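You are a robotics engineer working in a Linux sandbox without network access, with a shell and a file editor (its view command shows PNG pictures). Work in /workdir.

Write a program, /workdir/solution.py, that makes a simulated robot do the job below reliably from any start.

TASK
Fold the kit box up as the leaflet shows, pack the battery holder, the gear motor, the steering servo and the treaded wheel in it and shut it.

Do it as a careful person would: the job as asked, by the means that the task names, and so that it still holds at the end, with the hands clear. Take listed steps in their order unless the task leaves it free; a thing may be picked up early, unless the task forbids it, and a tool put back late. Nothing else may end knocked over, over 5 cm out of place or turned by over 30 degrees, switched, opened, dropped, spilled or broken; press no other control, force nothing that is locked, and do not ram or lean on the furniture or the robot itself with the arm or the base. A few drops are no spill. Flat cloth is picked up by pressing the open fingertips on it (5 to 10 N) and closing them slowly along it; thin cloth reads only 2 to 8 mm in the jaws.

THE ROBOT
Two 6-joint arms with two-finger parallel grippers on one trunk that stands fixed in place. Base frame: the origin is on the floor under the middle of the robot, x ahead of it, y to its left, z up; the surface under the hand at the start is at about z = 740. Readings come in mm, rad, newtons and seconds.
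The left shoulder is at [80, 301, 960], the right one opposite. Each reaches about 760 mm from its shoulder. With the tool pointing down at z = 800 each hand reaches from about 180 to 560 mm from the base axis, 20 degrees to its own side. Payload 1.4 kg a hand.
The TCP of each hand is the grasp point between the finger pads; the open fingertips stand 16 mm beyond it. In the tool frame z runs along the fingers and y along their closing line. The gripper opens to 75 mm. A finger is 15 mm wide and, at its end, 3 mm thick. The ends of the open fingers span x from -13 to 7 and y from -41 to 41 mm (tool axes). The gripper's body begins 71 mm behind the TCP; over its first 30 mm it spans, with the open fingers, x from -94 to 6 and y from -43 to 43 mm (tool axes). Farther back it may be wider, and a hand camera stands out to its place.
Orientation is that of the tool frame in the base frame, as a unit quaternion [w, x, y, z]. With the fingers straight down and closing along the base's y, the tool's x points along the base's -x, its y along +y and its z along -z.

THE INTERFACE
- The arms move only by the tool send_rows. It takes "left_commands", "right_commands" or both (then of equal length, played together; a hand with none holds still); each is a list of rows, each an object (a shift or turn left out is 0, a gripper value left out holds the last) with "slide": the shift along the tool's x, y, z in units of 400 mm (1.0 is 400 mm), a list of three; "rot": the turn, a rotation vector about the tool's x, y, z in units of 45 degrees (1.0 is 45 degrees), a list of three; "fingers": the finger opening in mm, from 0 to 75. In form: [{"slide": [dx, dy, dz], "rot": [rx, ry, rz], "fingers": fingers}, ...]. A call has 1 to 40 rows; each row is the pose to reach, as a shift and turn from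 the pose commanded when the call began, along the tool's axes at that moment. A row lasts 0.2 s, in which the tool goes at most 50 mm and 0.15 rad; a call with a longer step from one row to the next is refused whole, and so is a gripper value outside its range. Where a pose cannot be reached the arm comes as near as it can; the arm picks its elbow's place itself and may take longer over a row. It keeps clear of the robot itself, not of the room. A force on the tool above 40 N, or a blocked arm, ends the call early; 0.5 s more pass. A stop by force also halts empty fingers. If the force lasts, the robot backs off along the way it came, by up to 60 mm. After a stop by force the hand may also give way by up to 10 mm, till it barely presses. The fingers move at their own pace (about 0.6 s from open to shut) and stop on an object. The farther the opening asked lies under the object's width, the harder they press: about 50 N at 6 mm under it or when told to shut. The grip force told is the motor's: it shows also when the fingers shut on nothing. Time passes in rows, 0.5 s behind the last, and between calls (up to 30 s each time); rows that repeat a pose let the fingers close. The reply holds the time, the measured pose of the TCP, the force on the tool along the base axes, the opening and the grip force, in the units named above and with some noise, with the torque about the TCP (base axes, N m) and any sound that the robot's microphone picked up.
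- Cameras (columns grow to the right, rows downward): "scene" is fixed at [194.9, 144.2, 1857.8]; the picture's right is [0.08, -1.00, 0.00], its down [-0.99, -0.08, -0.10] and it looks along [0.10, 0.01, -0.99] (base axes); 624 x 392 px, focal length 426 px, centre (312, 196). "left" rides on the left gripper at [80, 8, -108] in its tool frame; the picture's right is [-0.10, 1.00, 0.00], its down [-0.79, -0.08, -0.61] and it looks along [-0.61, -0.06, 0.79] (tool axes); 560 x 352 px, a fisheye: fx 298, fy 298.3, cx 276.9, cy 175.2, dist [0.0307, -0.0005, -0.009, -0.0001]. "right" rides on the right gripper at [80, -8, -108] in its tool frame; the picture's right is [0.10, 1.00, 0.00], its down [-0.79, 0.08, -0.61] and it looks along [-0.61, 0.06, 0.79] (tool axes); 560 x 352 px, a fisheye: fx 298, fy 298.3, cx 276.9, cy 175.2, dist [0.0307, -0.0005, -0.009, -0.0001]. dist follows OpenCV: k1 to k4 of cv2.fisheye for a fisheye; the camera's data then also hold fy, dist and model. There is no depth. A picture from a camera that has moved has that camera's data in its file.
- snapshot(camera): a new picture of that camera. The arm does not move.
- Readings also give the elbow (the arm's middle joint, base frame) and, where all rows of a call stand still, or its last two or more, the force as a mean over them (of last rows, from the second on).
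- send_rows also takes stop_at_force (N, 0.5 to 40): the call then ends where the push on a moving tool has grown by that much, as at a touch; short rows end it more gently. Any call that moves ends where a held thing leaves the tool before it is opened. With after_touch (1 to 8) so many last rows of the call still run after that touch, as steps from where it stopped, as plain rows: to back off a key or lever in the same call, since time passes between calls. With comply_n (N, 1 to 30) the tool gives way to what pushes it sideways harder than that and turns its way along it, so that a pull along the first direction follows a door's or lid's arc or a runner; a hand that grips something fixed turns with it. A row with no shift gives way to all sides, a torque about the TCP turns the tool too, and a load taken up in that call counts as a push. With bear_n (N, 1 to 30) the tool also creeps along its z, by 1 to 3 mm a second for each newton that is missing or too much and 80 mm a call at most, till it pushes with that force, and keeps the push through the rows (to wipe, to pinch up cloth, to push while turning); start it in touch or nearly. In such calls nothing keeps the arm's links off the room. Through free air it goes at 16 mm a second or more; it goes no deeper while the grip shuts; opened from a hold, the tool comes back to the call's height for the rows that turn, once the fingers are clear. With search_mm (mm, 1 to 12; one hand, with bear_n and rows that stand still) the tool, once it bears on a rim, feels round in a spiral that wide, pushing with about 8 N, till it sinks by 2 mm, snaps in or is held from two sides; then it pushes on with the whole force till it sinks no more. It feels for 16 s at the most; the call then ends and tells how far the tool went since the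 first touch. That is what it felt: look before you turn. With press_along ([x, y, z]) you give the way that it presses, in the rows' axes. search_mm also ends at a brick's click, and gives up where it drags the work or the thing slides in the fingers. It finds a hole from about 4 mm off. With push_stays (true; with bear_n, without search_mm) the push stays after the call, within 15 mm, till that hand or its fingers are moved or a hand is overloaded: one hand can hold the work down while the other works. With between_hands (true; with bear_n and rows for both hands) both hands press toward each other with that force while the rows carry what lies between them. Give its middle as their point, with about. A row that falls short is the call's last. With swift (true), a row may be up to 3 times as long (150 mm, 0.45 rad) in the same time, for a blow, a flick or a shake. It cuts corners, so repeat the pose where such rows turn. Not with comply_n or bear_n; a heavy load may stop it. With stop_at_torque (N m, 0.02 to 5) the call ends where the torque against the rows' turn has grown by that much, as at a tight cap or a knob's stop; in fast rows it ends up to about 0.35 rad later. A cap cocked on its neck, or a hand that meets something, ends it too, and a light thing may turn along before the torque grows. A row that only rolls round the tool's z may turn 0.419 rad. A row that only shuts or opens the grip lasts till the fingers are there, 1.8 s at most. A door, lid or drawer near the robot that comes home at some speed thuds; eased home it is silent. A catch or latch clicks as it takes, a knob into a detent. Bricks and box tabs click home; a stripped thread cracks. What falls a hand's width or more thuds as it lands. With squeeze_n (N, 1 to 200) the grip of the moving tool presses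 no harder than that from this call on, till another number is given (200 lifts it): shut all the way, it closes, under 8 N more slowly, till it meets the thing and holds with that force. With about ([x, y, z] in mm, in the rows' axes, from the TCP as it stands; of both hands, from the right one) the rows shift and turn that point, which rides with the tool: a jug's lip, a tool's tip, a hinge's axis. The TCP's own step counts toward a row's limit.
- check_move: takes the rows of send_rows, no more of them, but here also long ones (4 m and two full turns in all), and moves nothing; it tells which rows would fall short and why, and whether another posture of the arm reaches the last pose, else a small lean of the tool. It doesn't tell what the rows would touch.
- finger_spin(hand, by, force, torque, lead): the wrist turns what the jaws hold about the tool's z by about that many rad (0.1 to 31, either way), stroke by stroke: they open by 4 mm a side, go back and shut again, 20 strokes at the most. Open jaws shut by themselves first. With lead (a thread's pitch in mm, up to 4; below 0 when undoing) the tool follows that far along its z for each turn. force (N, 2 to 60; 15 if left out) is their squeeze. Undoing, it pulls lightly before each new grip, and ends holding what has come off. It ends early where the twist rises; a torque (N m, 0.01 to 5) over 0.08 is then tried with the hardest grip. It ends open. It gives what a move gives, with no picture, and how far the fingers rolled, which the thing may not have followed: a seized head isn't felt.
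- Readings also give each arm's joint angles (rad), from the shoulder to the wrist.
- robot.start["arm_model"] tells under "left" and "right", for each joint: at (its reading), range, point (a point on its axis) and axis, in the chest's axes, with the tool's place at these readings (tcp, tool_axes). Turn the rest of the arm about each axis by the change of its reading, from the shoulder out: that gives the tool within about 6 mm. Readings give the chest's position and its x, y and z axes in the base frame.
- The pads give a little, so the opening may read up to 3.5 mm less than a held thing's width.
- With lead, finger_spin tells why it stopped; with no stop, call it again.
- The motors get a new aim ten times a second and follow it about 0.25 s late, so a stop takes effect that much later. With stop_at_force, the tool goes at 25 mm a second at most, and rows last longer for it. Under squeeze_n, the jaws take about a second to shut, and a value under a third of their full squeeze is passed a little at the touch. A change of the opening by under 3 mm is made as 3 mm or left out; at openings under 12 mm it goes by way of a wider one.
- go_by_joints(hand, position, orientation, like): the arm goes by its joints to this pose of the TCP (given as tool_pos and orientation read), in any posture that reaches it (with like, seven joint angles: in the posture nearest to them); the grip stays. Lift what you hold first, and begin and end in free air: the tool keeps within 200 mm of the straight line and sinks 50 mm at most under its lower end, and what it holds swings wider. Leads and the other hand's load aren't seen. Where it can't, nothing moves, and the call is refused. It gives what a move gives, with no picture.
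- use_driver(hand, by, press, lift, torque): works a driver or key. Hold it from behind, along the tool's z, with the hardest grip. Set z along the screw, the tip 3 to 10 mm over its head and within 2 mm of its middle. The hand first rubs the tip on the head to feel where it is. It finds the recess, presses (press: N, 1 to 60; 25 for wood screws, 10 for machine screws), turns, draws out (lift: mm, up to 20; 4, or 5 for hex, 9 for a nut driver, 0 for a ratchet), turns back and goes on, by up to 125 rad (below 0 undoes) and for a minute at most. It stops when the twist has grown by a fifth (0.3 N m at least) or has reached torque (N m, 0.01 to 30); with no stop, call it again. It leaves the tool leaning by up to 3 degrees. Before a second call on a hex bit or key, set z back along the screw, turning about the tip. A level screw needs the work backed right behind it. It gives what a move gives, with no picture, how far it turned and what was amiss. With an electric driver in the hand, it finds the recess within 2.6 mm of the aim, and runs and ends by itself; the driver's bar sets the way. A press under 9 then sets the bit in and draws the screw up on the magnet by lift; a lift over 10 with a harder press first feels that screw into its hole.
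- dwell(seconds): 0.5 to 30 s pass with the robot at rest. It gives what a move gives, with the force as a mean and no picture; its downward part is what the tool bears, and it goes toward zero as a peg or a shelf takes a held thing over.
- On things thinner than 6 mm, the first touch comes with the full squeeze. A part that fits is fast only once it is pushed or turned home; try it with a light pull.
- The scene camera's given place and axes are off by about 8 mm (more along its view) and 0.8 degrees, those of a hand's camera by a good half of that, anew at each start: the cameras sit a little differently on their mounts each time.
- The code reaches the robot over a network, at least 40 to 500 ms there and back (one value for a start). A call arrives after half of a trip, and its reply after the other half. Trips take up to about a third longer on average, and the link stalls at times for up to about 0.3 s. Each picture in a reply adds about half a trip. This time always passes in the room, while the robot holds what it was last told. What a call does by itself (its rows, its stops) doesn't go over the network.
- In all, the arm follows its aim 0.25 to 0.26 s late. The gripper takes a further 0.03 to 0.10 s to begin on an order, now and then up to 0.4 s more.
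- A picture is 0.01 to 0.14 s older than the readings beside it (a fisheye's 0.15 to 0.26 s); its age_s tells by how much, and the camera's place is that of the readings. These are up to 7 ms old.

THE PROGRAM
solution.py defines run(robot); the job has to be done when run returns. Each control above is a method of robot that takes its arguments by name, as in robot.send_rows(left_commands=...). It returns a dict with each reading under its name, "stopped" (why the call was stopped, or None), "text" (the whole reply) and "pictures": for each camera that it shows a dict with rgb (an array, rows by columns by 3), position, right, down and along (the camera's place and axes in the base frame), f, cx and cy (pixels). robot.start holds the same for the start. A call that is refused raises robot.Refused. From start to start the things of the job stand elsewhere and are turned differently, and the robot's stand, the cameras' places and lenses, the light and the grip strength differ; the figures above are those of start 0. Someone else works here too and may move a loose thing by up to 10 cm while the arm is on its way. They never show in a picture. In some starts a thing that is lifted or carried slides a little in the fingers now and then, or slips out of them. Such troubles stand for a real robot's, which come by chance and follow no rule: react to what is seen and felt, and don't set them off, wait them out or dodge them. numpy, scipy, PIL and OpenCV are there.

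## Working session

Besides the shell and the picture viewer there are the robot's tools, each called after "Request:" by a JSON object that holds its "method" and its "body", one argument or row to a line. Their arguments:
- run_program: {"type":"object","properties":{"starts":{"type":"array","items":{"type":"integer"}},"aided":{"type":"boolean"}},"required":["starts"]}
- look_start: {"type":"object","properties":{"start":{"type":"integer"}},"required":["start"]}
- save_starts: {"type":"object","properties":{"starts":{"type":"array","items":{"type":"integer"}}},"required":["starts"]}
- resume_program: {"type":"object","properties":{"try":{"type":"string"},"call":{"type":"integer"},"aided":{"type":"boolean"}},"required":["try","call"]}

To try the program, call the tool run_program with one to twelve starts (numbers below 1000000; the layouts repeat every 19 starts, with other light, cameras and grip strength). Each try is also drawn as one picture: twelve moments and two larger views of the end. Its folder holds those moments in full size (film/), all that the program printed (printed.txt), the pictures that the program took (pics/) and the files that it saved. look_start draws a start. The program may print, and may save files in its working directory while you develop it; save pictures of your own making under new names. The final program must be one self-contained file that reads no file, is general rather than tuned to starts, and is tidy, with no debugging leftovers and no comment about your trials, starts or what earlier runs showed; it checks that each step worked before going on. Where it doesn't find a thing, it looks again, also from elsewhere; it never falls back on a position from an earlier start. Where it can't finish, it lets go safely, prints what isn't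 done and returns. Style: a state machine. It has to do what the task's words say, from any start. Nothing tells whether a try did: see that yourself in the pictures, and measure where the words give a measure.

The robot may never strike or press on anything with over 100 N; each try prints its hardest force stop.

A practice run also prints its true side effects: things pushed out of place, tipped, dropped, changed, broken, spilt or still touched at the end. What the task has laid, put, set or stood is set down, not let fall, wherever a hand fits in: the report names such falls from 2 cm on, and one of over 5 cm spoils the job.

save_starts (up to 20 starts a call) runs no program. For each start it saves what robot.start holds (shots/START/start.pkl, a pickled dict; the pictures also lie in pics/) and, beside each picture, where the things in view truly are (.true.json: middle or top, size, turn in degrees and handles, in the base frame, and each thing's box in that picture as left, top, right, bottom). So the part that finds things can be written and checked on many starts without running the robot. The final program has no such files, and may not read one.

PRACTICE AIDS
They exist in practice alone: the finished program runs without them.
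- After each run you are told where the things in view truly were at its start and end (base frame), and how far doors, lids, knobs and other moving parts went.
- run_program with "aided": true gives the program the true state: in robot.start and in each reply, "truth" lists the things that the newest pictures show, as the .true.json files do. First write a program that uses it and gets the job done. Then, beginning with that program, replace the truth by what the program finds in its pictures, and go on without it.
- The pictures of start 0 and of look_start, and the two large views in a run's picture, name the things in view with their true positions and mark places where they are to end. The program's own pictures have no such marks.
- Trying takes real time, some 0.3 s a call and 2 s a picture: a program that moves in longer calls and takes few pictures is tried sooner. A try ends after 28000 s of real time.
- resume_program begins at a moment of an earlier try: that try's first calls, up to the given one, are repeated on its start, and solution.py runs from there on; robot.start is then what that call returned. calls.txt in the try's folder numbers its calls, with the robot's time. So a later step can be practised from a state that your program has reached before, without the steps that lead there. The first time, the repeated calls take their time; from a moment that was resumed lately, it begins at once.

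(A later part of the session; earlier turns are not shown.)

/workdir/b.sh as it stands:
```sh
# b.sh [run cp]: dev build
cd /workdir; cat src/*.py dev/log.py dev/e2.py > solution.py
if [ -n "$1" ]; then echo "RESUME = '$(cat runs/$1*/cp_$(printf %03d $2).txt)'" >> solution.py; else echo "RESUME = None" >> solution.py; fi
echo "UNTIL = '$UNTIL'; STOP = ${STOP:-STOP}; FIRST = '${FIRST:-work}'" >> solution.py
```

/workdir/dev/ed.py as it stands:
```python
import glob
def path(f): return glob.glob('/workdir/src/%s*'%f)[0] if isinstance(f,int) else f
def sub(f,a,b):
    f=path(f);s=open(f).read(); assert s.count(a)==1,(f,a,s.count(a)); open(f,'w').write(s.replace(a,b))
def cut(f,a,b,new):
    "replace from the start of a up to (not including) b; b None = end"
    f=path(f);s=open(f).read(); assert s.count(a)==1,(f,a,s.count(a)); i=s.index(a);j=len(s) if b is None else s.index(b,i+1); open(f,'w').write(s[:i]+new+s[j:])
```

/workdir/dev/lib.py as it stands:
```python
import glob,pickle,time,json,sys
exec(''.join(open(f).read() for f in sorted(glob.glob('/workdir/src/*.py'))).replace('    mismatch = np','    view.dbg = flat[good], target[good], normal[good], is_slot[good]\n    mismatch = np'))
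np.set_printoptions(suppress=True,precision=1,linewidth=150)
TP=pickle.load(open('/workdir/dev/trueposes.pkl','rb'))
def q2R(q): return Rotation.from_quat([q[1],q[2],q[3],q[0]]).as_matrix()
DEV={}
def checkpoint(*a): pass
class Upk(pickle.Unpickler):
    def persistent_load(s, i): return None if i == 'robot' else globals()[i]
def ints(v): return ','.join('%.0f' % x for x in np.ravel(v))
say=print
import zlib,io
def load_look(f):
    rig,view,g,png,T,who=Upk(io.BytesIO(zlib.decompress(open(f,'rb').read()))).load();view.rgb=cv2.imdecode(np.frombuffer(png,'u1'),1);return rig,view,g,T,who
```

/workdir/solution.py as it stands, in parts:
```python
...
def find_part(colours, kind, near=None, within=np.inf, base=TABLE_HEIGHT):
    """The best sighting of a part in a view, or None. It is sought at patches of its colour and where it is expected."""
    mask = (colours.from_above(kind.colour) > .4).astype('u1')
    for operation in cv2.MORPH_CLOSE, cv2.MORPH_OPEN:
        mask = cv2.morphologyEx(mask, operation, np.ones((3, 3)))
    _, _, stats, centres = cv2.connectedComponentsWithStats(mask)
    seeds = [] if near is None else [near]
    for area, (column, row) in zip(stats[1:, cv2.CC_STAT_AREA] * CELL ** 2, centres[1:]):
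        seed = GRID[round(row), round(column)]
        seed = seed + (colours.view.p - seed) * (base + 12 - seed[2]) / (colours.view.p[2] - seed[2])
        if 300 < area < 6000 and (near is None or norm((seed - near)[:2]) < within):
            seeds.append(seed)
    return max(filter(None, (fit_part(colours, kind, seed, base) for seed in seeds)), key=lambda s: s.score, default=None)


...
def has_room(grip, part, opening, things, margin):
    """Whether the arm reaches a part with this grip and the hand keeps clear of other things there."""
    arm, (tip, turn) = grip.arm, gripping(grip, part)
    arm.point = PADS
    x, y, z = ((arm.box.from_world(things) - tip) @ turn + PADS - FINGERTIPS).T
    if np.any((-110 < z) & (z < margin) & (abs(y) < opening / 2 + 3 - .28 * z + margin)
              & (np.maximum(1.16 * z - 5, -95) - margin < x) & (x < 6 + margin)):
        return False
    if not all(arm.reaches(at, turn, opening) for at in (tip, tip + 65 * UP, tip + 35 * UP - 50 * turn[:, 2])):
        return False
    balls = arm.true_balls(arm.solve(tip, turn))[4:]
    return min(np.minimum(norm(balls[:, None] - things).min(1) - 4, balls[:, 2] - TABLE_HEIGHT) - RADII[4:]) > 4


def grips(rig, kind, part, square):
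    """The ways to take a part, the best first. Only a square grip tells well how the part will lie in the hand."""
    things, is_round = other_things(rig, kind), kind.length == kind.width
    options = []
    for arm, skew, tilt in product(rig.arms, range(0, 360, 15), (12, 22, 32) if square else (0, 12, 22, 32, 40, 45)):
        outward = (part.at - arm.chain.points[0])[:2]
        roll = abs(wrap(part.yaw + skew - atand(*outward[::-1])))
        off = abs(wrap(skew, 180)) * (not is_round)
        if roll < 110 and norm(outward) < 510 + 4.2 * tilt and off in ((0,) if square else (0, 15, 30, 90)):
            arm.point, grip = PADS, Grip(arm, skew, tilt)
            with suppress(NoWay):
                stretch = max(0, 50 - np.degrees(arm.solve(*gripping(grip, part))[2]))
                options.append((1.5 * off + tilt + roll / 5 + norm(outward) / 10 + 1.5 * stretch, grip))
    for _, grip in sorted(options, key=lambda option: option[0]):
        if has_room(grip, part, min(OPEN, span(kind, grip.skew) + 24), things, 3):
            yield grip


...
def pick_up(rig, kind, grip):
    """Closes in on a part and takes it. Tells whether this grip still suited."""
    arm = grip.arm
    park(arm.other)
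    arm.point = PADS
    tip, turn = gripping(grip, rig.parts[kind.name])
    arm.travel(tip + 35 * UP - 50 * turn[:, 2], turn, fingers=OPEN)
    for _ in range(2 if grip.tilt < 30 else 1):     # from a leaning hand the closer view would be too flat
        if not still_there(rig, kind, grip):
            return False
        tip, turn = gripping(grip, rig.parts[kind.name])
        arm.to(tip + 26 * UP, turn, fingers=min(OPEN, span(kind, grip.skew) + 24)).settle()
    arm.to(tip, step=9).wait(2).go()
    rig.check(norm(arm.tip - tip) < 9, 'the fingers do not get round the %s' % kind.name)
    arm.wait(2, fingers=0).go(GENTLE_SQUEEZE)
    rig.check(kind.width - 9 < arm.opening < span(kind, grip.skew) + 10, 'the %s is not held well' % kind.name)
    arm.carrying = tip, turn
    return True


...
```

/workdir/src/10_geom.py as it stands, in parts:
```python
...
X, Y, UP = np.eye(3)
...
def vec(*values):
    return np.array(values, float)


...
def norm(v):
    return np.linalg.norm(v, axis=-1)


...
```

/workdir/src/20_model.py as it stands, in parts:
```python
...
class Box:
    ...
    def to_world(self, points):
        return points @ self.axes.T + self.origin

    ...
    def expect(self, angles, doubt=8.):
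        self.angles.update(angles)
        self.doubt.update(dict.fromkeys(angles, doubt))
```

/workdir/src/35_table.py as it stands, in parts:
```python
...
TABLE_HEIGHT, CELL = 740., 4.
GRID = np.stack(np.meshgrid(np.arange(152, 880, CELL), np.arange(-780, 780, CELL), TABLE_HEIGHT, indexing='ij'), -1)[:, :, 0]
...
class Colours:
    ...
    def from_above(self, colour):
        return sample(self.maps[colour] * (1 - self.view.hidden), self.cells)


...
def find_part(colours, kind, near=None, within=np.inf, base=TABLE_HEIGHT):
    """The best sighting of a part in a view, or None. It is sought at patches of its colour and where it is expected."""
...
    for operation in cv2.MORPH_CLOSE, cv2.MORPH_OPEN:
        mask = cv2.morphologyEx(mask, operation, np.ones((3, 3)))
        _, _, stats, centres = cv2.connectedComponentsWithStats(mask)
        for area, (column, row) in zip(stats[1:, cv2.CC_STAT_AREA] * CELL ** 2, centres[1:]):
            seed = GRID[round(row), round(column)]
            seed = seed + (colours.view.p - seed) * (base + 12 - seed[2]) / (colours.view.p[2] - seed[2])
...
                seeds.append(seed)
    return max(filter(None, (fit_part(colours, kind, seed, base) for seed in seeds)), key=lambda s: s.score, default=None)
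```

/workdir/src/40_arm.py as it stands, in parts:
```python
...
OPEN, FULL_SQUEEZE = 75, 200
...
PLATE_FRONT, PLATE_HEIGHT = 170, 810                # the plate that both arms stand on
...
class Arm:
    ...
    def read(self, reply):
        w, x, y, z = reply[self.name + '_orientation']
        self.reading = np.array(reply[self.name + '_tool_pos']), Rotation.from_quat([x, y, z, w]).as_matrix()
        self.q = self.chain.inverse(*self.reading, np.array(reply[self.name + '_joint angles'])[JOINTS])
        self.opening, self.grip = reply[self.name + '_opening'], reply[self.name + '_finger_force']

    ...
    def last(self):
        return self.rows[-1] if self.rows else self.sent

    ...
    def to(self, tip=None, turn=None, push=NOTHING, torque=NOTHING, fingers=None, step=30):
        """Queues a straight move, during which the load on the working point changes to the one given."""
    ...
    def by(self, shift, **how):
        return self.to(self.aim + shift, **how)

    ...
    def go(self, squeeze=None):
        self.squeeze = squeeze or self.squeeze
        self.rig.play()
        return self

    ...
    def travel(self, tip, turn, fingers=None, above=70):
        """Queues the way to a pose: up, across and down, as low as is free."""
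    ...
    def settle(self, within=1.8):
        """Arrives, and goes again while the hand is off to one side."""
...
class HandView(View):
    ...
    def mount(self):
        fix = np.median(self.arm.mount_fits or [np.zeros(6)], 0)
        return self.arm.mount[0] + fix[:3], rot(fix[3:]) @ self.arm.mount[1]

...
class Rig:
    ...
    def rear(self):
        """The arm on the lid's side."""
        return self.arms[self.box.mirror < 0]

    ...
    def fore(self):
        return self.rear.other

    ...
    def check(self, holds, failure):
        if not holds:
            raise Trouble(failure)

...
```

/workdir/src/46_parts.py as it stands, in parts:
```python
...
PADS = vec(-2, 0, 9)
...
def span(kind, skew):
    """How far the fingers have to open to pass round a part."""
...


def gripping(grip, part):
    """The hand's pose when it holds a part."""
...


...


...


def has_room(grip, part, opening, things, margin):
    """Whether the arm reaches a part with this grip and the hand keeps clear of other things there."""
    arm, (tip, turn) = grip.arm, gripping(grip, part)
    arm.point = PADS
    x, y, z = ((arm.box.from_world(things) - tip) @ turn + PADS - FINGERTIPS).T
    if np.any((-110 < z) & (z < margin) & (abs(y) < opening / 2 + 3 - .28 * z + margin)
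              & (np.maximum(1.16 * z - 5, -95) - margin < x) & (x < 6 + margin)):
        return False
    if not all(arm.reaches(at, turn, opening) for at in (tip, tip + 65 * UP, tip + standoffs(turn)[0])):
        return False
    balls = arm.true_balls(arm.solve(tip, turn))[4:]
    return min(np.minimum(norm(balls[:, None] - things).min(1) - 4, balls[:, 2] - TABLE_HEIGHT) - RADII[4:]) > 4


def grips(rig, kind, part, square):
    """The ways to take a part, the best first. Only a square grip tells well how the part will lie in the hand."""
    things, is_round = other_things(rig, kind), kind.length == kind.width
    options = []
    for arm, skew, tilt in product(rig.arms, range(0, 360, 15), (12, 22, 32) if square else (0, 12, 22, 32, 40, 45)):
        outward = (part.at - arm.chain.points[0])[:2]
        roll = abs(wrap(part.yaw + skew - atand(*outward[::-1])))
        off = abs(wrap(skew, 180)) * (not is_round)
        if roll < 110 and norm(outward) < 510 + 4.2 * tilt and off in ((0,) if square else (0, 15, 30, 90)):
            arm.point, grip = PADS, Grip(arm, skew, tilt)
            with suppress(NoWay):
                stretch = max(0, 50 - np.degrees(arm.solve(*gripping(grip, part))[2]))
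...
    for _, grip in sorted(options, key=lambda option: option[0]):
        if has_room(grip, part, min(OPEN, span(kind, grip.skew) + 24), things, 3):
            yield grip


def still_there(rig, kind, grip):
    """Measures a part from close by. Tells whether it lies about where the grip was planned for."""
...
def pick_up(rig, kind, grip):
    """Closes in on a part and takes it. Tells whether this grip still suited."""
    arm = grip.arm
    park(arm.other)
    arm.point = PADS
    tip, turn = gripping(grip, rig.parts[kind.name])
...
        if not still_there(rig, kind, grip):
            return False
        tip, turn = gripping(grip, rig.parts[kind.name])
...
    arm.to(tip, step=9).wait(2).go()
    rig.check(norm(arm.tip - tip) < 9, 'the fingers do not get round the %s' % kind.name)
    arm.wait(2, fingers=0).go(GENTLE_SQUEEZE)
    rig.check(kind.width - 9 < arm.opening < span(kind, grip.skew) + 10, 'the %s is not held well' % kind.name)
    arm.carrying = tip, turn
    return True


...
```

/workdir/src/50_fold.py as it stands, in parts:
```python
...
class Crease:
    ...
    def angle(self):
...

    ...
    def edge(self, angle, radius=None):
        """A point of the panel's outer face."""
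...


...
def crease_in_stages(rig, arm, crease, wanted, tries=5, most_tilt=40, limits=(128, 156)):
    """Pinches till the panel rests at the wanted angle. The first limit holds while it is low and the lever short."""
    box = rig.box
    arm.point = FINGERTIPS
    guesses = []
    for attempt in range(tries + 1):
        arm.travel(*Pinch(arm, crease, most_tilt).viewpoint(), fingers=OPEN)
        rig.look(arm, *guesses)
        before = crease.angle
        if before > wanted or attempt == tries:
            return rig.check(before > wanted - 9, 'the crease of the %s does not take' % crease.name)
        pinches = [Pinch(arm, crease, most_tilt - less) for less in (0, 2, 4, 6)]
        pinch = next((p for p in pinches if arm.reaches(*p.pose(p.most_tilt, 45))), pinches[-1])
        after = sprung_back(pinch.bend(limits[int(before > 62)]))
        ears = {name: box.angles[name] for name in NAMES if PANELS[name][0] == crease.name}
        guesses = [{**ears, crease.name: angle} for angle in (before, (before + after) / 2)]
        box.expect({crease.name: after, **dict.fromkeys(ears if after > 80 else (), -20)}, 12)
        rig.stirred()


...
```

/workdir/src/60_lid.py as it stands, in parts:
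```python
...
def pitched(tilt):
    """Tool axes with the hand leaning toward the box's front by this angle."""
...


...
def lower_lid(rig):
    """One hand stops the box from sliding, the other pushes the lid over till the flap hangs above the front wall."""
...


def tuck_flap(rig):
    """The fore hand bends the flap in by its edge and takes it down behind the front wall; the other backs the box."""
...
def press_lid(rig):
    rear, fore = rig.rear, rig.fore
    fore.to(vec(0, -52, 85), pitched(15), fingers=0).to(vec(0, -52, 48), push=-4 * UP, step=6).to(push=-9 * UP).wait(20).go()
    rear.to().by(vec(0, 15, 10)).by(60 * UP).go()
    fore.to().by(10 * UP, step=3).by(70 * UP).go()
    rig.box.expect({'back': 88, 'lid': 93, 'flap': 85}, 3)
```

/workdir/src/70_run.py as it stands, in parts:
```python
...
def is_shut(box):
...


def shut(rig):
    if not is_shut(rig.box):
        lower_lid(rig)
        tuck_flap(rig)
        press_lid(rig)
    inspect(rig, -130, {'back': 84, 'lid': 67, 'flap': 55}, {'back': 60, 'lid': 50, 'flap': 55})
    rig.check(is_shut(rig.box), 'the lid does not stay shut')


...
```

View /workdir/view/b.png

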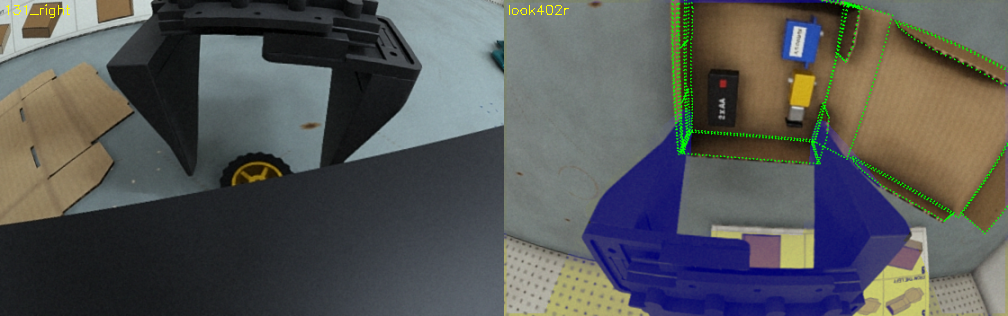

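```bash
cd /workdir && python3 - <<'E'
exec(open('/workdir/dev/ed.py').read())
cut(35,'''    mask = (colours.from_above(kind.colour) > .4)''','''    return max(filter(None, (fit_part''','''    mask, seeds = (colours.from_above(kind.colour) > .4).astype('u1'), [] if near is None else [near]
    for operation in cv2.MORPH_CLOSE, cv2.MORPH_OPEN:
        mask = cv2.morphologyEx(mask, operation, np.ones((3, 3)))
        _, _, stats, centres = cv2.connectedComponentsWithStats(mask)
        for area, (column, row) in zip(stats[1:, cv2.CC_STAT_AREA] * CELL ** 2, centres[1:]):
            seed = GRID[round(row), round(column)]
            seed = seed + (colours.view.p - seed) * (base + 12 - seed[2]) / (colours.view.p[2] - seed[2])
            is_new = all(norm((seed - other)[:2]) > 8 for other in seeds)
            if is_new and 400 < area < 6000 and (near is None or norm((seed - near)[:2]) < within):
                seeds.append(seed)
''')
sub(46,'''def has_room(grip,''','''def standoffs(turn):
    """Where the hand stops for a look on its way to a part."""
    return 35 * UP - 50 * turn[:, 2], 26 * UP


def in_sight(grip, part):
    """Whether the hand's camera sees a part past the robot's plate, from each standoff."""
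    arm, (tip, turn), edge = grip.arm, gripping(grip, part), part.at - 15 * X
    rays = arm.box.to_world(tip + np.array(standoffs(turn)) + turn @ (arm.mount[0] - PADS)) - edge
    return edge[0] + rays[:, 0] / rays[:, 2] * (PLATE_HEIGHT + 20 - edge[2]) > PLATE_FRONT + 5


def has_room(grip,''')
sub(46,"tip + 65 * UP, tip + 35 * UP - 50 * turn[:, 2])):","tip + 65 * UP, tip + standoffs(turn)[0])):")
sub(46,'''                options.append((1.5 * off + tilt + roll / 5 + norm(outward) / 10 + 1.5 * stretch, grip))
''','''                hidden = ~in_sight(grip, part) @ [150, 20]
                options.append((1.5 * (off + stretch) + tilt + roll / 5 + norm(outward) / 10 + hidden, grip))
''')
cut(46,'''    arm.travel(tip + 35 * UP - 50''','''    arm.to(tip, step=9)''','''    far, close = standoffs(turn)
    arm.travel(tip + far, turn, fingers=OPEN)
    # From a hand that leans far, the closer view would be too flat to be of use.
    for _ in range(2 if grip.tilt < 30 and in_sight(grip, rig.parts[kind.name])[1] else 1):
        if not still_there(rig, kind, grip):
            return False
        tip, turn = gripping(grip, rig.parts[kind.name])
        arm.to(tip + close, turn, fingers=min(OPEN, span(kind, grip.skew) + 24)).settle()
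''')
E
grep -E "holder" runs/101_start27/out.txt | cut -c1-120 | head -8; grep -A3 "row 22" runs/101_start32/out.txt | head -1 | cut -c1-250; sed -n '/== CP.*fold_front /,/^!! TROUBLE fold_front/p' runs/101_start32/out.txt | grep -E "^[*L!]|   !" | cut -c1-150 | head -34
```

```text
   part battery holder 611,-353 moved 12,-1,0 -5 90 right (0, 32)
*331 r pick_up 199,-255,39 e-5,0,-1 r0,1,0 F2,-1,-1 o56 holder=662,-374,749,-120,0
!! TROUBLE pack the battery holder is not held well ['pack', 'pack_part', 'move_part', 'pick_up'] 
   part battery holder 668,-374 moved 16,0,0 -5 85 right (330, 40)
*369 r pick_up 254,-279,14 e1,-2,-0 r0,0,-0 F2,1,-2 o32/27 holder=670,-374,749,-147,0
*370 r put_down 101,-234,34 e-7,1,-6 r0,1,0 F1,0,-0 o32/26 holder=511,-340,765,176,1
*371 r put_down 101,-234,34 e-3,0,-3 r0,1,-0 F1,0,1 o32/25 holder=514,-340,767,176,1
*372 r put_down 101,-234,34 e-1,0,-1 r0,0,0 F0,0,2 o32/26 holder=516,-340,768,176,0
   ! send_rows ['stopped in row 22 (right hand): the arm was blocked (hand on something outside)
*218 r follow -20,-105,85 e-4,5,2 r2,1,-0 F1,2,1 o75 front=38 inner=35 top=6
*220 r follow -20,-105,85 e-1,2,1 r0,0,-0 F2,1,2 o75 front=36
*221 r follow -20,-50,98 e3,-6,-0 r-1,-1,0 F-1,2,-1 o75 front=65 inner=42 top=8
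*222 r follow -20,-50,98 e3,-2,0 r-1,-1,-0 F0,3,-1 o75 front=67
*223 r lift_front -20,-159,79 e1,0,-0 r0,0,-0 F3,-2,-0 o75 front=32 inner=26 top=1
*224 l lift_off 0,25,73 e3,-2,-1 r-1,0,-0 F-1,3,1 o75 box=377,-185,742,4,0
L228 r crease_top 234/0.82/-161 d-2,-2,2 r0,0,0 boxerr-1,-4,-1 inner 26~2(26) fe- 88~3(95) front 33~2(32)
*233 r crease_top -20,-117,33 e-2,0,-2 r0,0,0 F0,1,-1 o3/36 front=38 inner=3
*234 r crease_top -20,-108,40 e-1,-1,-3 r0,0,0 F-4,9,-6 o3/35 front=52
*235 r crease_top -20,-104,42 e-1,4,0 r2,0,0 F1,5,-9 o3/36 front=67 top=4
*236 r crease_top -20,-104,42 e-1,11,3 r3,0,0 F-1,3,-11 o3/36 front=77 top=6
*237 r crease_top -20,-104,42 e-1,8,2 r2,0,0 F0,-1,-10 o3/36 front=75 top=8
*238 r crease_top -20,-104,42 e-1,3,1 r1,0,-0 F-1,-2,-11 o3/38 front=72 top=13
*239 r crease_top -20,-104,42 e-1,-5,-1 r-1,0,-1 F1,-1,-10 o4/36 front=59 top=44
*240 r crease_top -20,-106,42 e-1,-2,-1 r0,0,-1 F2,0,-12 o5/39 front=56 top=60
*241 r crease_top -20,-108,41 e-1,-3,-2 r0,0,-1 F1,2,-10 o5/36 front=51 top=79
*242 r crease_top -20,-110,40 e-2,-5,-5 r0,0,-0 F0,7,-8 o3/34 front=42 inner=9 top=91
*243 r crease_top -20,-111,40 e-2,0,-1 r1,0,-0 F1,6,-10 o3/34 fe-=106 front=47 top=97
*244 r crease_top -20,-113,37 e0,-4,2 r-1,0,0 F-2,1,0 o3/33 fe-=99 front=44 inner=7 top=55
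*245 r crease_top -20,-96,100 e-1,1,-2 r0,0,0 F-1,0,3 o24 front=39 inner=12 top=52
L251 r roll_front 179/0.96/-156 d0,0,0 r0,0,0 boxerr-1,-4,-1 inner 19~5(12) fe- 88~3(99) front 38~2(39) top 50~4(52)
*252 r follow -25,-59,61 e-4,3,1 r1,1,0 F0,5,1 o75/1 fe-=106 front=88 top=48
*253 r follow -25,-67,51 e-3,2,3 r0,1,0 F1,1,-1 o48/1 fe+=97 fe-=110 inner=16
*254 r follow -25,-66,42 e-1,5,6 r2,0,-0 F-2,4,-4 o41 fe+=138 fe-=131 front=94 inner=20 s-=77 top=59
*255 r follow -25,-68,32 e-1,7,18 r3,0,-0 F3,4,-17 o35/5 fe+=140 fe-=137 inner=27 s-=82
*258 r follow -25,-72,18 e-2,12,31 r4,1,-0 F2,1,-33 o27 inner=24 top=63
*260 r follow -25,-72,18 e-4,9,30 r3,1,-0 F1,-3,-31 o27/1 fe-=139 s-=84
!! TROUBLE fold_front the right hand is held up ['fold_front', 'held_at', 'roll_front', 'follow'] 
*295 l hold_down 0,30,3 e-6,3,0 r0,1,-0 F0,-5,-27 o75 box=378,-187,741,4,0
L297 r roll_front 168/0.93/-136 d-2,-1,0 r0,-1,0 boxerr-2,-7,-1 inner 33~2(19) fe- 86~3(99) top 36~2(52)
*298 r follow -25,-59,61 e-3,7,4 r2,1,-1 F-1,4,-1 o75/1 fe-=112 front=91 inner=17 top=46
*300 r follow -25,-66,42 e-1,6,7 r2,0,-0 F2,3,-5 o41 fe+=126 fe-=130 front=93 inner=20 s-=76 top=59
*301 r follow -25,-68,32 e0,8,17 r3,0,-0 F0,3,-19 o36/11 fe+=138 fe-=139 inner=26 s-=84 top=62
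*304 r follow -25,-72,18 e-1,9,31 r4,1,-0 F2,-1,-32 o27 inner=21 top=67
```

```bash
cd /workdir && sed -n '/^def turn_ear/,$p' src/50_fold.py; for d in runs/101_start{19,25,26,27,30,32,37} runs/096_start{22,24,29}; do echo $d; sed -n '/^L.* roll_front/,/seat_tabs/p' $d/out.txt | head -5 | cut -d' ' -f4- | sed 's/ r[-0-9,]* / /; s/ d[-0-9,]* / /' | cut -c1-110; done
```

```text
def turn_ear(rig, arm, name, first):
    """Takes an ear by its faces and twists it right round, so that it springs back to square."""
    box = rig.box
    side, (x, y), (_, way), _ = PANELS[name]
    far = np.sign(x)
    arm.point = FINGERTIPS

    def hand(angle):
        R, t = panel_frames({side: 85, name: angle})[name]
        along, down = R[:, 1] * way * far, R[:, 0] * -far
        return R @ vec(far * 117, y + way * (41 + far * 4), 1.5) + t, np.c_[along, np.cross(down, along), down]

    tip, turn = hand(first)
    arm.travel(tip + 45 * UP, turn, fingers=OPEN, above=90)
    box.expect({name: box.angles[name]})
    rig.look(arm, {name: -35}, {name: -10}, {name: 25})
    arm.to(hand(np.clip(box.angles[name], -25, 40))[0] + 30 * UP).settle(3).by(-30 * UP).to(fingers=30).to(tip, fingers=14).go()
    arm.wait(1, fingers=0).go()
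    rig.check(1 < arm.opening < 5, 'the fingers have missed the %s' % name)
    for angle in [*steps(first, 171, 6), *[171] * 35, *steps(171, 95, 6)]:
        arm.to(*hand(angle))
    arm.go()
    arm.wait(1, fingers=20).by(40 * UP).go()
    box.expect({name: 88}, 3)
    rig.stirred(3, 1)


def lift_front(rig, arm):
    """Slips one finger under the edge of the inner wall and lifts it till the front wall stays ajar."""
    crease = Crease(rig.box, 'front', (-20, -81.6), -Y, 79.5, 0)
    arm.point = FINGERTIPS

    def hand(angle):
        tilt = np.interp(angle, [0, 95], [-55, -25])
        push = crease.ray(angle + 90) * np.interp(angle, [5, 20], [0, 3])
        return crease.edge(angle) - crease.ray(tilt) * OPEN / 2, rot(crease.axis * tilt) @ crease.turn, push, OPEN

    tip, turn = hand(5)[:2]
    arm.travel(tip - 25 * Y, turn, fingers=OPEN, above=110).settle(3).follow(hand, [5, 50, 90], 7)
    arm.to(*hand(70)[:2]).to(*hand(42)[:2]).by(-45 * Y).go()
    rig.box.expect({'front': 34, 'inner': 22})


# The angles of the front wall and the top; a push along the front wall keeps the floor on the table meanwhile.
TOP_TWIST = [(55, 0), (62, 12), (62, 25), (62, 40), (60, 55), (58, 70), (56, 85), (54, 100)]


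def crease_top(rig, arm):
    """Grips the inner wall and the narrow top together and twists them over, so that the top's lower crease bends."""
    crease = Crease(rig.box, 'front', (-20, -81.6), -Y, 47.9, 0)

    def hand(front, top, press=0., brace=0.):
        tip = crease.hinge + crease.ray(front) * crease.length - crease.ray(front + top) * 1.5
        push = -press * crease.ray(front) - brace * crease.ray(front + 90)
        return tip, rot(crease.axis * (front + top - 90)) @ rot(Y * -15) @ crease.turn, push, crease.axis * brace * crease.length

    arm.point, brace, outward = FINGERTIPS, 0, crease.ray(42)
    tip, turn = hand(42, 0)[:2]
    arm.travel(tip + 65 * crease.ray(50), turn, fingers=OPEN, above=80).to(tip + 12 * outward)
    rig.look(arm)
    arm.to(tip + 12 * outward, turn, fingers=24).settle(2.5).creep(tip, -outward).wait(1, fingers=0).go(40)
    for front, top in TOP_TWIST:
        # Where the fingertips reach across the crease, the twist swings the whole wall unless the hand braces it.
        for _ in range(3):
            arm.to(*hand(front, top, 10, brace)).go()
            swung = (arm.tip - arm.aim) @ crease.ray(front + 90)
            brace = np.clip(brace + .35 * swung, 0, 15)
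            if swung < 6:
                break
    arm.to(*hand(50, 80, 5)).to(*hand(50, 55)).go()
    arm.wait(1, fingers=25).by(crease.ray(105) * 65).go(FULL_SQUEEZE)
    rig.box.expect({'front': 36, 'top': 48, 'inner': 17}, 5)
    rig.stirred(4, 1)


# The outer fingertip's height, the hand's tilt, its opening and its downward push as it rolls the inner wall in.
FRONT_ROLL = np.array([(35, -42, OPEN, 0), (35, -42, 48, 0), (35, -20, 40, 2), (31, -3, 34, 3), (19, 6, 27, 3)])


def roll_front(rig, arm):
    """Raises the front wall on one finger, rolls the inner wall over the ears with the other and pinches it home."""
    crease = Crease(rig.box, 'front', (-25, -81.6), -Y, 56, 0)
    arm.point = FINGERTIPS

    def hand(finger, tilt, opening, push):
        return finger - crease.ray(tilt) * opening / 2, rot(crease.axis * tilt) @ crease.turn, push, opening

    def raising(angle):
        finger = crease.edge(angle) - crease.ray(max(angle, 48)) * 21
        return hand(finger, -42, OPEN, crease.ray(angle + 90) * (1 + angle / 25))

    def rolling(stage):
        height, tilt, opening, down = (np.interp(stage, range(len(FRONT_ROLL)), column) for column in FRONT_ROLL.T)
        return hand(vec(-25, -85, height), tilt, opening, vec(0, 3, -down))

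    tip, turn = raising(crease.angle)[:2]
    arm.travel(tip - 18 * Y, turn, fingers=OPEN, above=110)
    rig.look(arm)
    arm.follow(raising, [crease.angle, 84], 7, 10)
    arm.follow(rolling, range(len(FRONT_ROLL)), .25, 12, 3)
    for _ in range(6):
        opening = arm.opening
        arm.to(*hand(vec(-25, -85, 19), 6, opening, NOTHING)[:2], fingers=opening + 4).wait(1, fingers=0)
        for tilt in steps(6, -1, 2):
            arm.to(*hand(vec(-25, -83, 19), tilt, max(10, opening - 8), NOTHING)[:2])
        arm.wait(1).go()
        if arm.opening < 10.5:
            break


def seat_tabs(rig, arm):
    """Lets the lightly pinching fingers slip down the front wall; they drag the inner wall's tabs into their slots."""
    upright = arm.wait(2).go(13).pose(arm.sent.aim)[1]
    for rock in 4, -4, 7, -7:
        # The grip eases only once both pads lie flat on the card.
        if arm.grip > 24:
            arm.to(turn=rot(X * rock) @ upright).wait(2).to(turn=upright).go()
    for press in 12, 18, 22, 26:
        if 'click' not in rig.heard:
            arm.to(push=-press * UP).wait(3).go()
    arm.to().wait(1, fingers=30).by(60 * UP).go(FULL_SQUEEZE)
    rig.box.expect({'front': 50, 'top': 50, 'inner': 55})
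    rig.check('click' in rig.heard, 'the tabs do not click home')
    rig.box.expect({**dict.fromkeys((*SIDES, *FRONT_EARS, 'front'), 89.5), 'top': 81, 'inner': 99}, .1)

runs/101_start19
188/0.92/-159 boxerr-1,2,-0 s- 83~2(88) fe- 88~3(99) inner 20~4(10) front 38~2(39) top 50~4(54)
-25,-59,61 e-3,4,1 F-2,4,2 o75 box=387,-179,741,4,0 front=89
-25,-67,51 e-3,2,2 F3,1,-2 o48/1 fe+=97
-25,-66,42 e0,3,1 F-1,2,-1 o41/1 front=91 inner=26 s+=86 top=69
-25,-68,32 e1,3,2 F2,1,-4 o35/1 fe+=94 fe-=94 inner=32 s+=90 top=87
runs/101_start25
172/0.92/-143 boxerr-1,4,-0 fe- 88~3(98) fe+ 89~3(95) inner 19~5(12) front 38~2(39) top 49~4(52)
-25,-59,61 e-3,3,1 F-3,5,2 o75 front=89
-25,-67,51 e-2,1,1 F2,0,-1 o48/1 inner=15
-25,-66,42 e-1,2,1 F2,2,-1 o41 fe+=98 front=91 inner=27 top=66
-25,-68,32 e0,1,4 F4,3,-5 o34/1 fe+=95 fe-=95 inner=38 s+=88 s-=88 top=78
runs/101_start26
203/0.90/-169 boxerr-3,-6,0 fe- 88~3(99) be- -17~2(-31) inner 17~4(12) front 41~2(38) top 46~4(52)
-25,-59,61 e-3,4,3 F-1,4,-1 o75 front=83
-25,-67,51 e-2,4,4 F1,1,-1 o48 front=86 inner=15
-25,-66,42 e1,7,-0 F-2,2,-2 o42 fe+=100 front=91 inner=26 s+=87 top=70
-25,-68,32 e1,5,1 F3,1,-4 o35 fe+=92 fe-=92 inner=33 s+=89 s-=90 top=90
runs/101_start27
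206/0.93/-180 boxerr-2,0,0 fe- 88~3(97) inner 19~4(12) front 37~2(37) top 50~4(51)
-25,-59,61 e-1,4,1 F-1,4,0 o75 front=89
-25,-67,51 e-1,2,2 F1,1,-1 o48 fe-=99 inner=15
-25,-66,42 e2,3,2 F0,2,-2 o41 fe+=98 front=91 inner=28 s+=85 top=66
-25,-68,32 e1,3,2 F3,2,-5 o34/2 fe+=94 fe-=94 inner=34 s+=89 s-=89 top=88
runs/101_start30
212/0.91/-193 boxerr-4,6,0 fe- 88~3(98) fe+ 89~3(94) inner 18~5(10) front 39~2(38) top 49~4(53)
-25,-59,61 e-3,3,3 F-1,4,1 o75 front=85
-25,-67,51 e-2,2,2 F1,1,-1 o48 front=88 inner=13
-25,-66,42 e1,4,1 F-2,3,-1 o39/2 fe+=98 front=91 inner=23 s+=87 top=72
-25,-68,32 e1,3,1 F2,1,-4 o33/2 fe+=93 fe-=93 inner=31 s+=90 s-=90 top=92
runs/101_start32
179/0.96/-156 boxerr-1,-4,-1 inner 19~5(12) fe- 88~3(99) front 38~2(39) top 50~4(52)
-25,-59,61 e-4,3,1 F0,5,1 o75/1 fe-=106 front=88 top=48
-25,-67,51 e-3,2,3 F1,1,-1 o48/1 fe+=97 fe-=110 inner=16
-25,-66,42 e-1,5,6 F-2,4,-4 o41 fe+=138 fe-=131 front=94 inner=20 s-=77 top=59
-25,-68,32 e-1,7,18 F3,4,-17 o35/5 fe+=140 fe-=137 inner=27 s-=82
runs/101_start37
219/0.97/-191 boxerr-4,11,0 fe- 88~3(98) fe+ 90~3(95) inner 18~5(11) front 44~2(42) top 48~4(53)
-25,-59,61 e-2,4,1 F0,4,1 o75 front=86
-25,-67,51 e-2,3,1 F2,1,-1 o48 inner=14
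-25,-66,42 e1,4,0 F-1,3,-2 o39/2 fe+=98 front=91 inner=26 s+=86 top=70
-25,-68,32 e1,4,1 F0,1,-4 o35 fe+=94 fe-=94 inner=32 s+=89 s-=89 top=89
runs/096_start22
186/0.90/-155 boxerr-5,-4,-0 fe- 88~3(95) fe+ 90~3(95) inner 19~4(12) front 36~2(37) top 49~4(49)
-25,-59,61 e-3,4,0 F-2,4,2 o75 front=90
-25,-67,51 e-2,2,3 F2,0,-1 o48 fe+=97 fe-=99
-25,-66,42 e1,3,2 F-1,3,-2 o40/4 inner=33 s+=85 top=61
-25,-68,32 e1,2,2 F1,3,-5 o34/1 fe+=94 fe-=94 inner=36 s+=89 s-=89 top=84
runs/096_start24
155/0.96/-140 boxerr-2,-2,-0 fe- 88~3(99) fe+ 90~3(95) inner 19~5(12) front 40~2(40) top 50~4(53)
-25,-59,61 e-3,5,0 F-1,5,1 o75 front=90
-25,-67,51 e-3,2,2 F1,0,-1 o48/1 front=88 inner=15
-25,-66,42 e-1,4,0 F-1,3,-1 o41 fe+=98 front=91 inner=27 s+=86 top=68
-25,-68,32 e0,4,1 F3,1,-4 o36 fe+=94 fe-=94 inner=35 s+=89 s-=89 top=84
runs/096_start29
171/0.89/-154 boxerr-5,6,1 fe- 88~3(99) inner 19~5(12) front 39~2(41) top 50~4(52)
-25,-59,61 e-3,4,2 F-1,5,2 o75 fe+=96 front=90
-25,-67,51 e-2,2,1 F1,1,-1 o48 inner=15
-25,-66,42 e0,3,2 F-3,2,-2 o42 fe+=98 inner=25 s+=86 top=68
-25,-68,32 e0,2,3 F-2,1,-5 o35/1 fe+=94 fe-=95 inner=34 s+=89 top=85
```

```bash
cd /workdir && for d in runs/101_start{19,25,26,27,30,32,37} runs/096_start{22,24,29}; do echo -n "$d: "; for n in 's-' 's+'; do sed -n '1,/^L.* roll_front/p' $d/out.txt | grep -o " $n=[-0-9]*" | tail -1 | tr '\n' ' '; done; sed -n '1,/CP.*fold_front_ears/p' $d/out.txt | grep "^L.*crease_in" | grep -oE "s[-+] [0-9]+~[0-9]+\([0-9]+\)" | sed 's/~[0-9]*//; s/ //' | tr '\n' ' '; echo; done; sed -n '/CP.*fold_front_ears/,/^L.* roll_front/p' runs/101_start32/out.txt | grep -E " s[-+]=" | cut -c1-120 | head -12
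```

```text
runs/101_start19:  s-=88  s+=84 s-26(24) s-49(48) s-78(77) s-93(93) s+29(26) s+58(58) s+74(73) s+90(90) 
runs/101_start25:  s-=85  s+=84 s-13(11) s-32(31) s-56(56) s-79(79) s-91(90) s+26(25) s+55(55) s+79(79) s+90(90) 
runs/101_start26:  s-=87  s+=82 s-25(24) s-48(47) s-79(79) s-92(91) s+18(15) s+35(34) s+68(67) s+90(89) 
runs/101_start27:  s-=85  s+=83 s-24(23) s-49(48) s-78(77) s-90(89) s+26(24) s+55(54) s+77(76) s+90(90) 
runs/101_start30:  s-=86  s+=84 s-24(22) s-48(47) s-79(78) s-91(89) s+24(22) s+50(50) s+77(77) s+90(90) 
runs/101_start32:  s-=68  s+=84 s-25(24) s-49(48) s-84(68) s-82(68) s-80(67) s+27(25) s-78(67) s+54(54) s-77(67) s+77(75) s-75(67) s+93(92) 
runs/101_start37:  s-=87  s+=83 s-25(24) s-50(49) s-77(76) s-91(90) s+28(25) s+55(54) s+73(73) s+90(90) 
runs/096_start22:  s-=84  s+=83 s-24(23) s-50(49) s-76(76) s-92(91) s+24(22) s+51(50) s+78(78) s+90(90) 
runs/096_start24:  s-=87  s+=84 s-26(24) s-47(46) s-76(74) s-91(90) s+28(26) s+56(56) s+76(75) s+92(91) 
runs/096_start29:  s-=88  s+=82 s-16(17) s-55(54) s-78(78) s-93(92) s+28(24) s+55(55) s+74(72) s+91(90) 
*184 r turn_ear -81,-114,33 e-6,0,-1 r0,1,0 F0,1,-1 o15 fe-=10 s-=71
*185 r turn_ear -81,-114,33 e0,0,0 r0,1,0 F1,1,1 o2/58 fe-=12 s-=85
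*189 r turn_ear -52,-75,75 e0,1,-0 r0,0,-0 F-1,0,2 o20 s-=68
*197 r turn_ear 45,-74,36 e-8,2,-0 r0,2,0 F2,0,1 o2/58 fe+=95 s+=84
```

```bash
cd /workdir && sed -n '/^!! TROUBLE fold_sides/,$p' runs/101_start32/out.txt | grep -E "^L" | head -9 | cut -c1-150; sed -n '/def expect/,/^$/p' src/20_model.py; sed -n '/^def fit_box/,/^def /p' src/30_vision.py; cat dev/t31.py
```

```text
L125 r take_stock 327/0.96/-221 d11,-5,-1 r0,0,1 boxerr-5,-5,-0 s- 77~6(68) s+ -0~2(0)
L125 r take_stock 345/0.96/-260 d2,-2,0 r0,1,0 boxerr-6,-3,-0 s- 73~2(68)
L125 l take_stock 277/0.92/-180 d4,2,-4 r0,1,-0 boxerr-8,-4,-0 s- 88~2(68)
L125 l take_stock 303/0.88/-240 d-4,0,1 r0,0,1 boxerr-7,-4,-0 s- 87~2(68)
L125 r take_stock 203/1.00/-32 d-4,1,1 r0,1,-0 boxerr-6,-5,-0 s- 87~2(68)
L125 l take_stock 175/0.93/-85 d-3,1,0 r0,0,-1 boxerr-7,-5,-1 s- 87~2(68)
L125 r take_stock 133/1.00/27 d-2,1,0 r0,0,0 boxerr-6,-5,-1 s- 87~2(68)
L127 r crease_in_stages 162/0.88/-90 d2,2,-4 r0,1,-0 boxerr-7,-6,-1 s- 84~2(68)
L129 r crease_in_stages 144/0.97/138 d-10,0,-0 r-1,-1,-0 boxerr-4,-5,-1 s- 82~2(68)
    def expect(self, angles, doubt=8.):
        self.angles.update(angles)
        self.doubt.update(dict.fromkeys(angles, doubt))

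def fit_box(view, angles, doubt, pivot, prior, reach, first_move):
    """Moves the camera (in the box frame) and the doubted creases till the model's outline lies on the card's.

    A move is a shift and a turn about the pivot; prior is its covariance; reach is how many pixels to search.
    """
    angles, free = dict(angles), list(doubt)
    p0, R0, a0 = view.p, view.R, np.array([angles[n] for n in free])
    stiffness = np.linalg.inv(block_diag(prior, *[d * d for d in doubt.values()]))
    x = np.r_[first_move, np.zeros(len(free))]

    def place(x):
        Q = rot(x[3:6])
        view.p, view.R = pivot + Q @ (p0 - pivot) + x[:3], Q @ R0
        angles.update(zip(free, a0 + x[6:]))

    def misfit(x):
        place(x)
        return ((view.project(folded(angles, flat, owner)) - target) * normal).sum(1)

    for width in [w for w in (40, 32, 24, 16, 10, 8, 6, 4, 3) if w <= reach]:
        flat, owner, normal, is_slot, mask = view.outline(angles, width <= 10)
        if len(flat) < 15:
            return Fit(p0, R0, x[:6], prior, angles, doubt, 0, 0., np.inf)
        uv = view.project(folded(angles, flat, owner))
        offsets = np.arange(-width, width + .1, .5)
        line = uv[:, None] + normal[:, None] * offsets[:, None]
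        gap = normal[:, None] * (1 + width / 12)
        drop = np.where(is_slot[:, None], *[sample(image, line - gap) - sample(image, line + gap)
                                            for image in (view.solid, view.card)]) * (1 - sample(view.hidden, line))
        best = (drop - np.abs(offsets) * .2 / width).argmax(1)
        near = np.maximum(drop - .15, 1e-6) * (np.abs(offsets - offsets[best, None]) <= 2)
        target = uv + normal * ((near * offsets).sum(1) / near.sum(1) + EDGE_BIAS)[:, None]
        found = drop.max(1) > .3
        e = misfit(x)
        J = np.array([(misfit(x + d * .05) - e) / .05 for d in np.eye(len(x))]).T
        dx = np.zeros(len(x))
        for scale in (1, .5, .3, .2, .2):
            w = found / (1 + ((e + J @ dx) / (width * scale)) ** 2) / max(1.5, width * scale) ** 2
            spread = np.linalg.inv(J.T * w @ J + stiffness)
            dx = -spread @ (J.T * w @ e + stiffness @ x)
        x = x + dx
    good = found & (np.abs(misfit(x)) < 1.5)
    mismatch = np.count_nonzero(((view.card > .5) != mask) & (view.hidden == 0))
    doubt = dict(zip(free, np.maximum(np.sqrt(np.diag(spread))[6:], 2)))
    return Fit(view.p, view.R, x[:6], spread[:6, :6], angles, doubt, int(good.sum()), good.mean(), mismatch / 40 - good.sum())


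def find_fingertip(grey, guess):
# offline re-run of logged looks: t31.py glob
exec(open('/workdir/dev/lib.py').read())
from multiprocessing import Pool
def one(f):
    rig,view,g,T,who=load_look(f);d0=dict(rig.box.doubt);t0=view.arm.pose(view.q)[0]
    try: rig.learn(view,*g)
    except Trouble: pass
    fit=rig.seen[1];bad=['%s %.0f~%.0f(%.0f)'%(n,a,fit.doubt[n],T[n][0]) for n,a in fit.angles.items() if d0.get(n,0)>4 and n in T and abs(a-T[n][0])>max(6,2.5*fit.doubt[n])]
    return f[5:-4],who,fit.agreeing,round(fit.share,2),round(fit.cost),ints(view.arm.pose(view.q)[0]-t0),bad
if __name__=='__main__':
    t=time.time()
    with Pool(2) as P: R=P.map(one,sorted(f for a in sys.argv[1:] for f in glob.glob(a)))
    for r in R:
        if r[3]<.75 or r[6]: print(*r)
    print(len(R),'mean share %.3f cost %.1f, %.0fs'%(np.mean([r[3] for r in R]),np.mean([r[4] for r in R]),time.time()-t))
```

```bash
cd /workdir && grep -hE "^   ! send" runs/09[4-6]*/out.txt runs/101*/out.txt | sed 's/row [0-9]*//' | cut -c1-140 | sort | uniq -c; for d in runs/101_start{19,25,26,27,30,32,37} runs/096_start{22,24,29}; do echo -n "${d:5}: "; grep -E "bend .* s-=" $d/out.txt | head -9 | grep -vE " o7[0-9]" | awk '{printf "%s %s %s %s | ", $5,$7,$8,$NF}'; echo; done; sed -n '/^L.* crease_in/,/^!!/p' runs/101_start32/out.txt | head -22 | grep bend | cut -c1-90 | tail -9
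```

```text
     12    ! send_rows ['heard: click, click']
     10    ! send_rows ['stopped in  (left hand): the held thing left the tool
      1    ! send_rows ['stopped in  (right hand): the arm was blocked (hand on something outside)
      1    ! send_rows ['stopped in  (right hand): the force on the tool passed its limit at 40 N 
     22    ! send_rows ['stopped in  (right hand): the held thing left the tool
101_start19: e3,0,-3 F7,2,-28 o60/9 s-=54 | e10,1,-4 F6,1,-29 o46 s-=92 | e6,1,-1 F4,1,-24 o67 s-=53 | e6,1,-3 F6,0,-27 o26 s-=132 | e5,0,-2 F4,0,-26 o66 s-=87 | e2,1,-1 F4,1,-24 o24/5 s-=159 | 
101_start25: e8,2,-3 F6,0,-28 o52 s-=11 | e6,2,0 F6,0,-27 o57/9 s-=65 | e11,1,1 F5,0,-26 o60/3 s-=46 | e12,3,-2 F7,0,-30 o37 s-=108 | e7,1,-1 F4,1,-27 o66 s-=60 | e8,1,-2 F7,0,-28 o27 s-=136 | 
101_start26: e4,1,-1 F6,1,-28 o59/10 s-=53 | e10,2,-3 F2,1,-28 o44 s-=94 | e8,1,-1 F6,0,-29 o24 s-=136 | e5,0,-2 F2,0,-27 o66 s-=87 | e3,1,-0 F4,0,-23 o26/6 s-=156 | 
101_start27: e2,0,-1 F7,1,-28 o59/8 s-=53 | e12,2,-4 F6,0,-30 o43 s-=96 | e7,0,-0 F3,0,-25 o67 s-=51 | e8,0,-2 F5,0,-28 o25 s-=133 | e5,0,-2 F3,-1,-27 o66 s-=84 | e1,1,1 F3,0,-24 o25/7 s-=152 | 
101_start30: e2,1,-1 F7,0,-27 o54/7 s-=49 | e13,2,-3 F3,-1,-28 o43 s-=94 | e7,1,-1 F4,0,-25 o68 s-=49 | e9,2,-1 F7,-1,-28 o25 s-=135 | e5,1,-2 F2,1,-27 o66 s-=87 | e1,0,2 F3,1,-23 o25/6 s-=152 | 
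101_start32: e4,3,-0 F4,-1,-27 o59/10 s-=53 | e9,3,-1 F6,0,-29 o45 s-=93 | e0,0,0 F-1,-1,-0 o24 s-=72 | 
101_start37: e5,-1,-3 F6,-1,-27 o59/8 s-=54 | e13,0,-6 F5,0,-26 o42 s-=98 | e8,1,-0 F2,-1,-24 o67 s-=54 | e9,0,-2 F6,0,-27 o27 s-=131 | e5,-1,-2 F4,0,-25 o66 s-=85 | e1,0,1 F2,0,-23 o24/6 s-=153 | 
096_start22: e1,1,-0 F5,-1,-26 o56/7 s-=51 | e10,1,-3 F7,0,-30 o42 s-=96 | e5,0,-1 F5,-1,-25 o68 s-=51 | e6,2,-1 F7,-1,-28 o27 s-=129 | e5,0,-2 F4,0,-28 o66 s-=84 | e1,0,0 F3,0,-24 o24/7 s-=155 | 
096_start24: e5,-1,-1 F6,0,-24 o58/8 s-=51 | e10,-1,-3 F5,-1,-27 o45 s-=91 | e8,0,-1 F6,0,-28 o27 s-=127 | e6,0,-1 F3,-1,-26 o67 s-=81 | e3,0,1 F2,1,-24 o24/6 s-=153 | 
096_start29: e11,-1,-5 F4,-1,-26 o53 s-=17 | e8,1,-2 F5,-1,-28 o55/9 s-=69 | e0,0,0 F2,0,-0 o49 s-=33 | e12,0,-4 F6,-1,-27 o36 s-=106 | e6,1,-1 F2,1,-22 o68 s-=58 | e7,0,-2 F6,-1,-27 o26 s-=135 | e6,-1,-1 F4,1,-26 o67 s-=87 | 
#85 r bend -97,-50,63 e4,2,1 r0,-1,0 F-2,-1,1 o75 
#88 r bend -97,-50,10 e-2,-1,0 r0,0,0 F0,0,-0 o75 
#89 r bend -97,-50,2 e-3,0,-2 r0,1,0 F2,0,-25 o75 
#90 r bend -97,-50,2 e5,1,1 r0,-1,0 F5,1,-27 o69/16 
*91 r bend -82,-50,18 e9,3,-1 r0,-2,1 F6,0,-29 o45 s-=93
*92 r bend -93,-50,21 e3,3,3 r1,0,0 F-1,1,-16 o74 s-=48
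#93 r bend -93,-50,64 e4,1,3 r0,0,0 F-2,1,1 o75 
#97 r bend -89,-50,14 e0,1,1 r0,0,-0 F-1,-1,-1 o75 
#98 r bend -89,-50,6 e-2,1,-1 r0,0,0 F1,-1,-27 o75 
```

```bash
cd /workdir && python3 - <<'E'
exec(open('/workdir/dev/ed.py').read())
sub(50,'''    guesses = []
    for attempt''','''    guesses = []
    if crease.angle > 5:
        # Work that was broken off is measured afresh, from inside, where the edge shows at any angle.
        guesses = [{crease.name: angle} for angle in (crease.angle, 15, 40, 90)]
        box.expect({crease.name: 65}, 15)
    for attempt''')
sub(60,'''    rear.to().by(vec(0, 15, 10)).by(60 * UP).go()
    fore.to().by(10 * UP, step=3).by(70 * UP).go()
    rig.box.expect({'back': 88, 'lid': 93, 'flap': 85}, 3)
''','''    height = fore.tip[2]
    if rear.last.load.any():
        rear.to().by(vec(0, 15, 10)).by(60 * UP).go()
    fore.to().by(10 * UP, step=3).by(70 * UP).go()
    rig.box.expect({'back': 88, 'lid': 93, 'flap': 85}, 3)
    rig.check(height < 53, 'the lid does not go right down')
''')
sub(70,'''    if not is_shut(rig.box):
        lower_lid(rig)
        tuck_flap(rig)
        press_lid(rig)
''','''    if is_shut(rig.box):
        rig.fore.travel(vec(0, -52, 95), pitched(15), fingers=0)
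    else:
        lower_lid(rig)
        tuck_flap(rig)
    press_lid(rig)
''')
E
grep -h "press_lid 0,-52,48" runs/101*/out.txt | cut -c1-60
STOP=4 sh b.sh; export OMP_NUM_THREADS=1 OPENBLAS_NUM_THREADS=1; timeout 500 python3 dev/t25.py 1 18 2>&1 | tail -6 | cut -c1-200
```

```text
*457 r press_lid 0,-52,48 e-2,-4,-5 r-1,0,0 F0,0,-9 o0/38 fl
*454 r press_lid 0,-52,48 e0,-3,-5 r-1,0,0 F0,-1,-8 o0/42 fl
*409 r press_lid 0,-52,48 e-1,-3,-5 r-1,0,0 F1,0,-8 o0/45 fl
*490 r press_lid 0,-52,48 e-3,-3,-5 r-1,1,0 F1,-1,-9 o0/39 f
*513 r press_lid 0,-52,48 e-2,-2,-5 r-1,1,0 F1,0,-9 o0/37 fl
*445 r press_lid 0,-52,48 e-3,-3,-6 r-1,0,0 F-1,-1,-7 o0/37 
```

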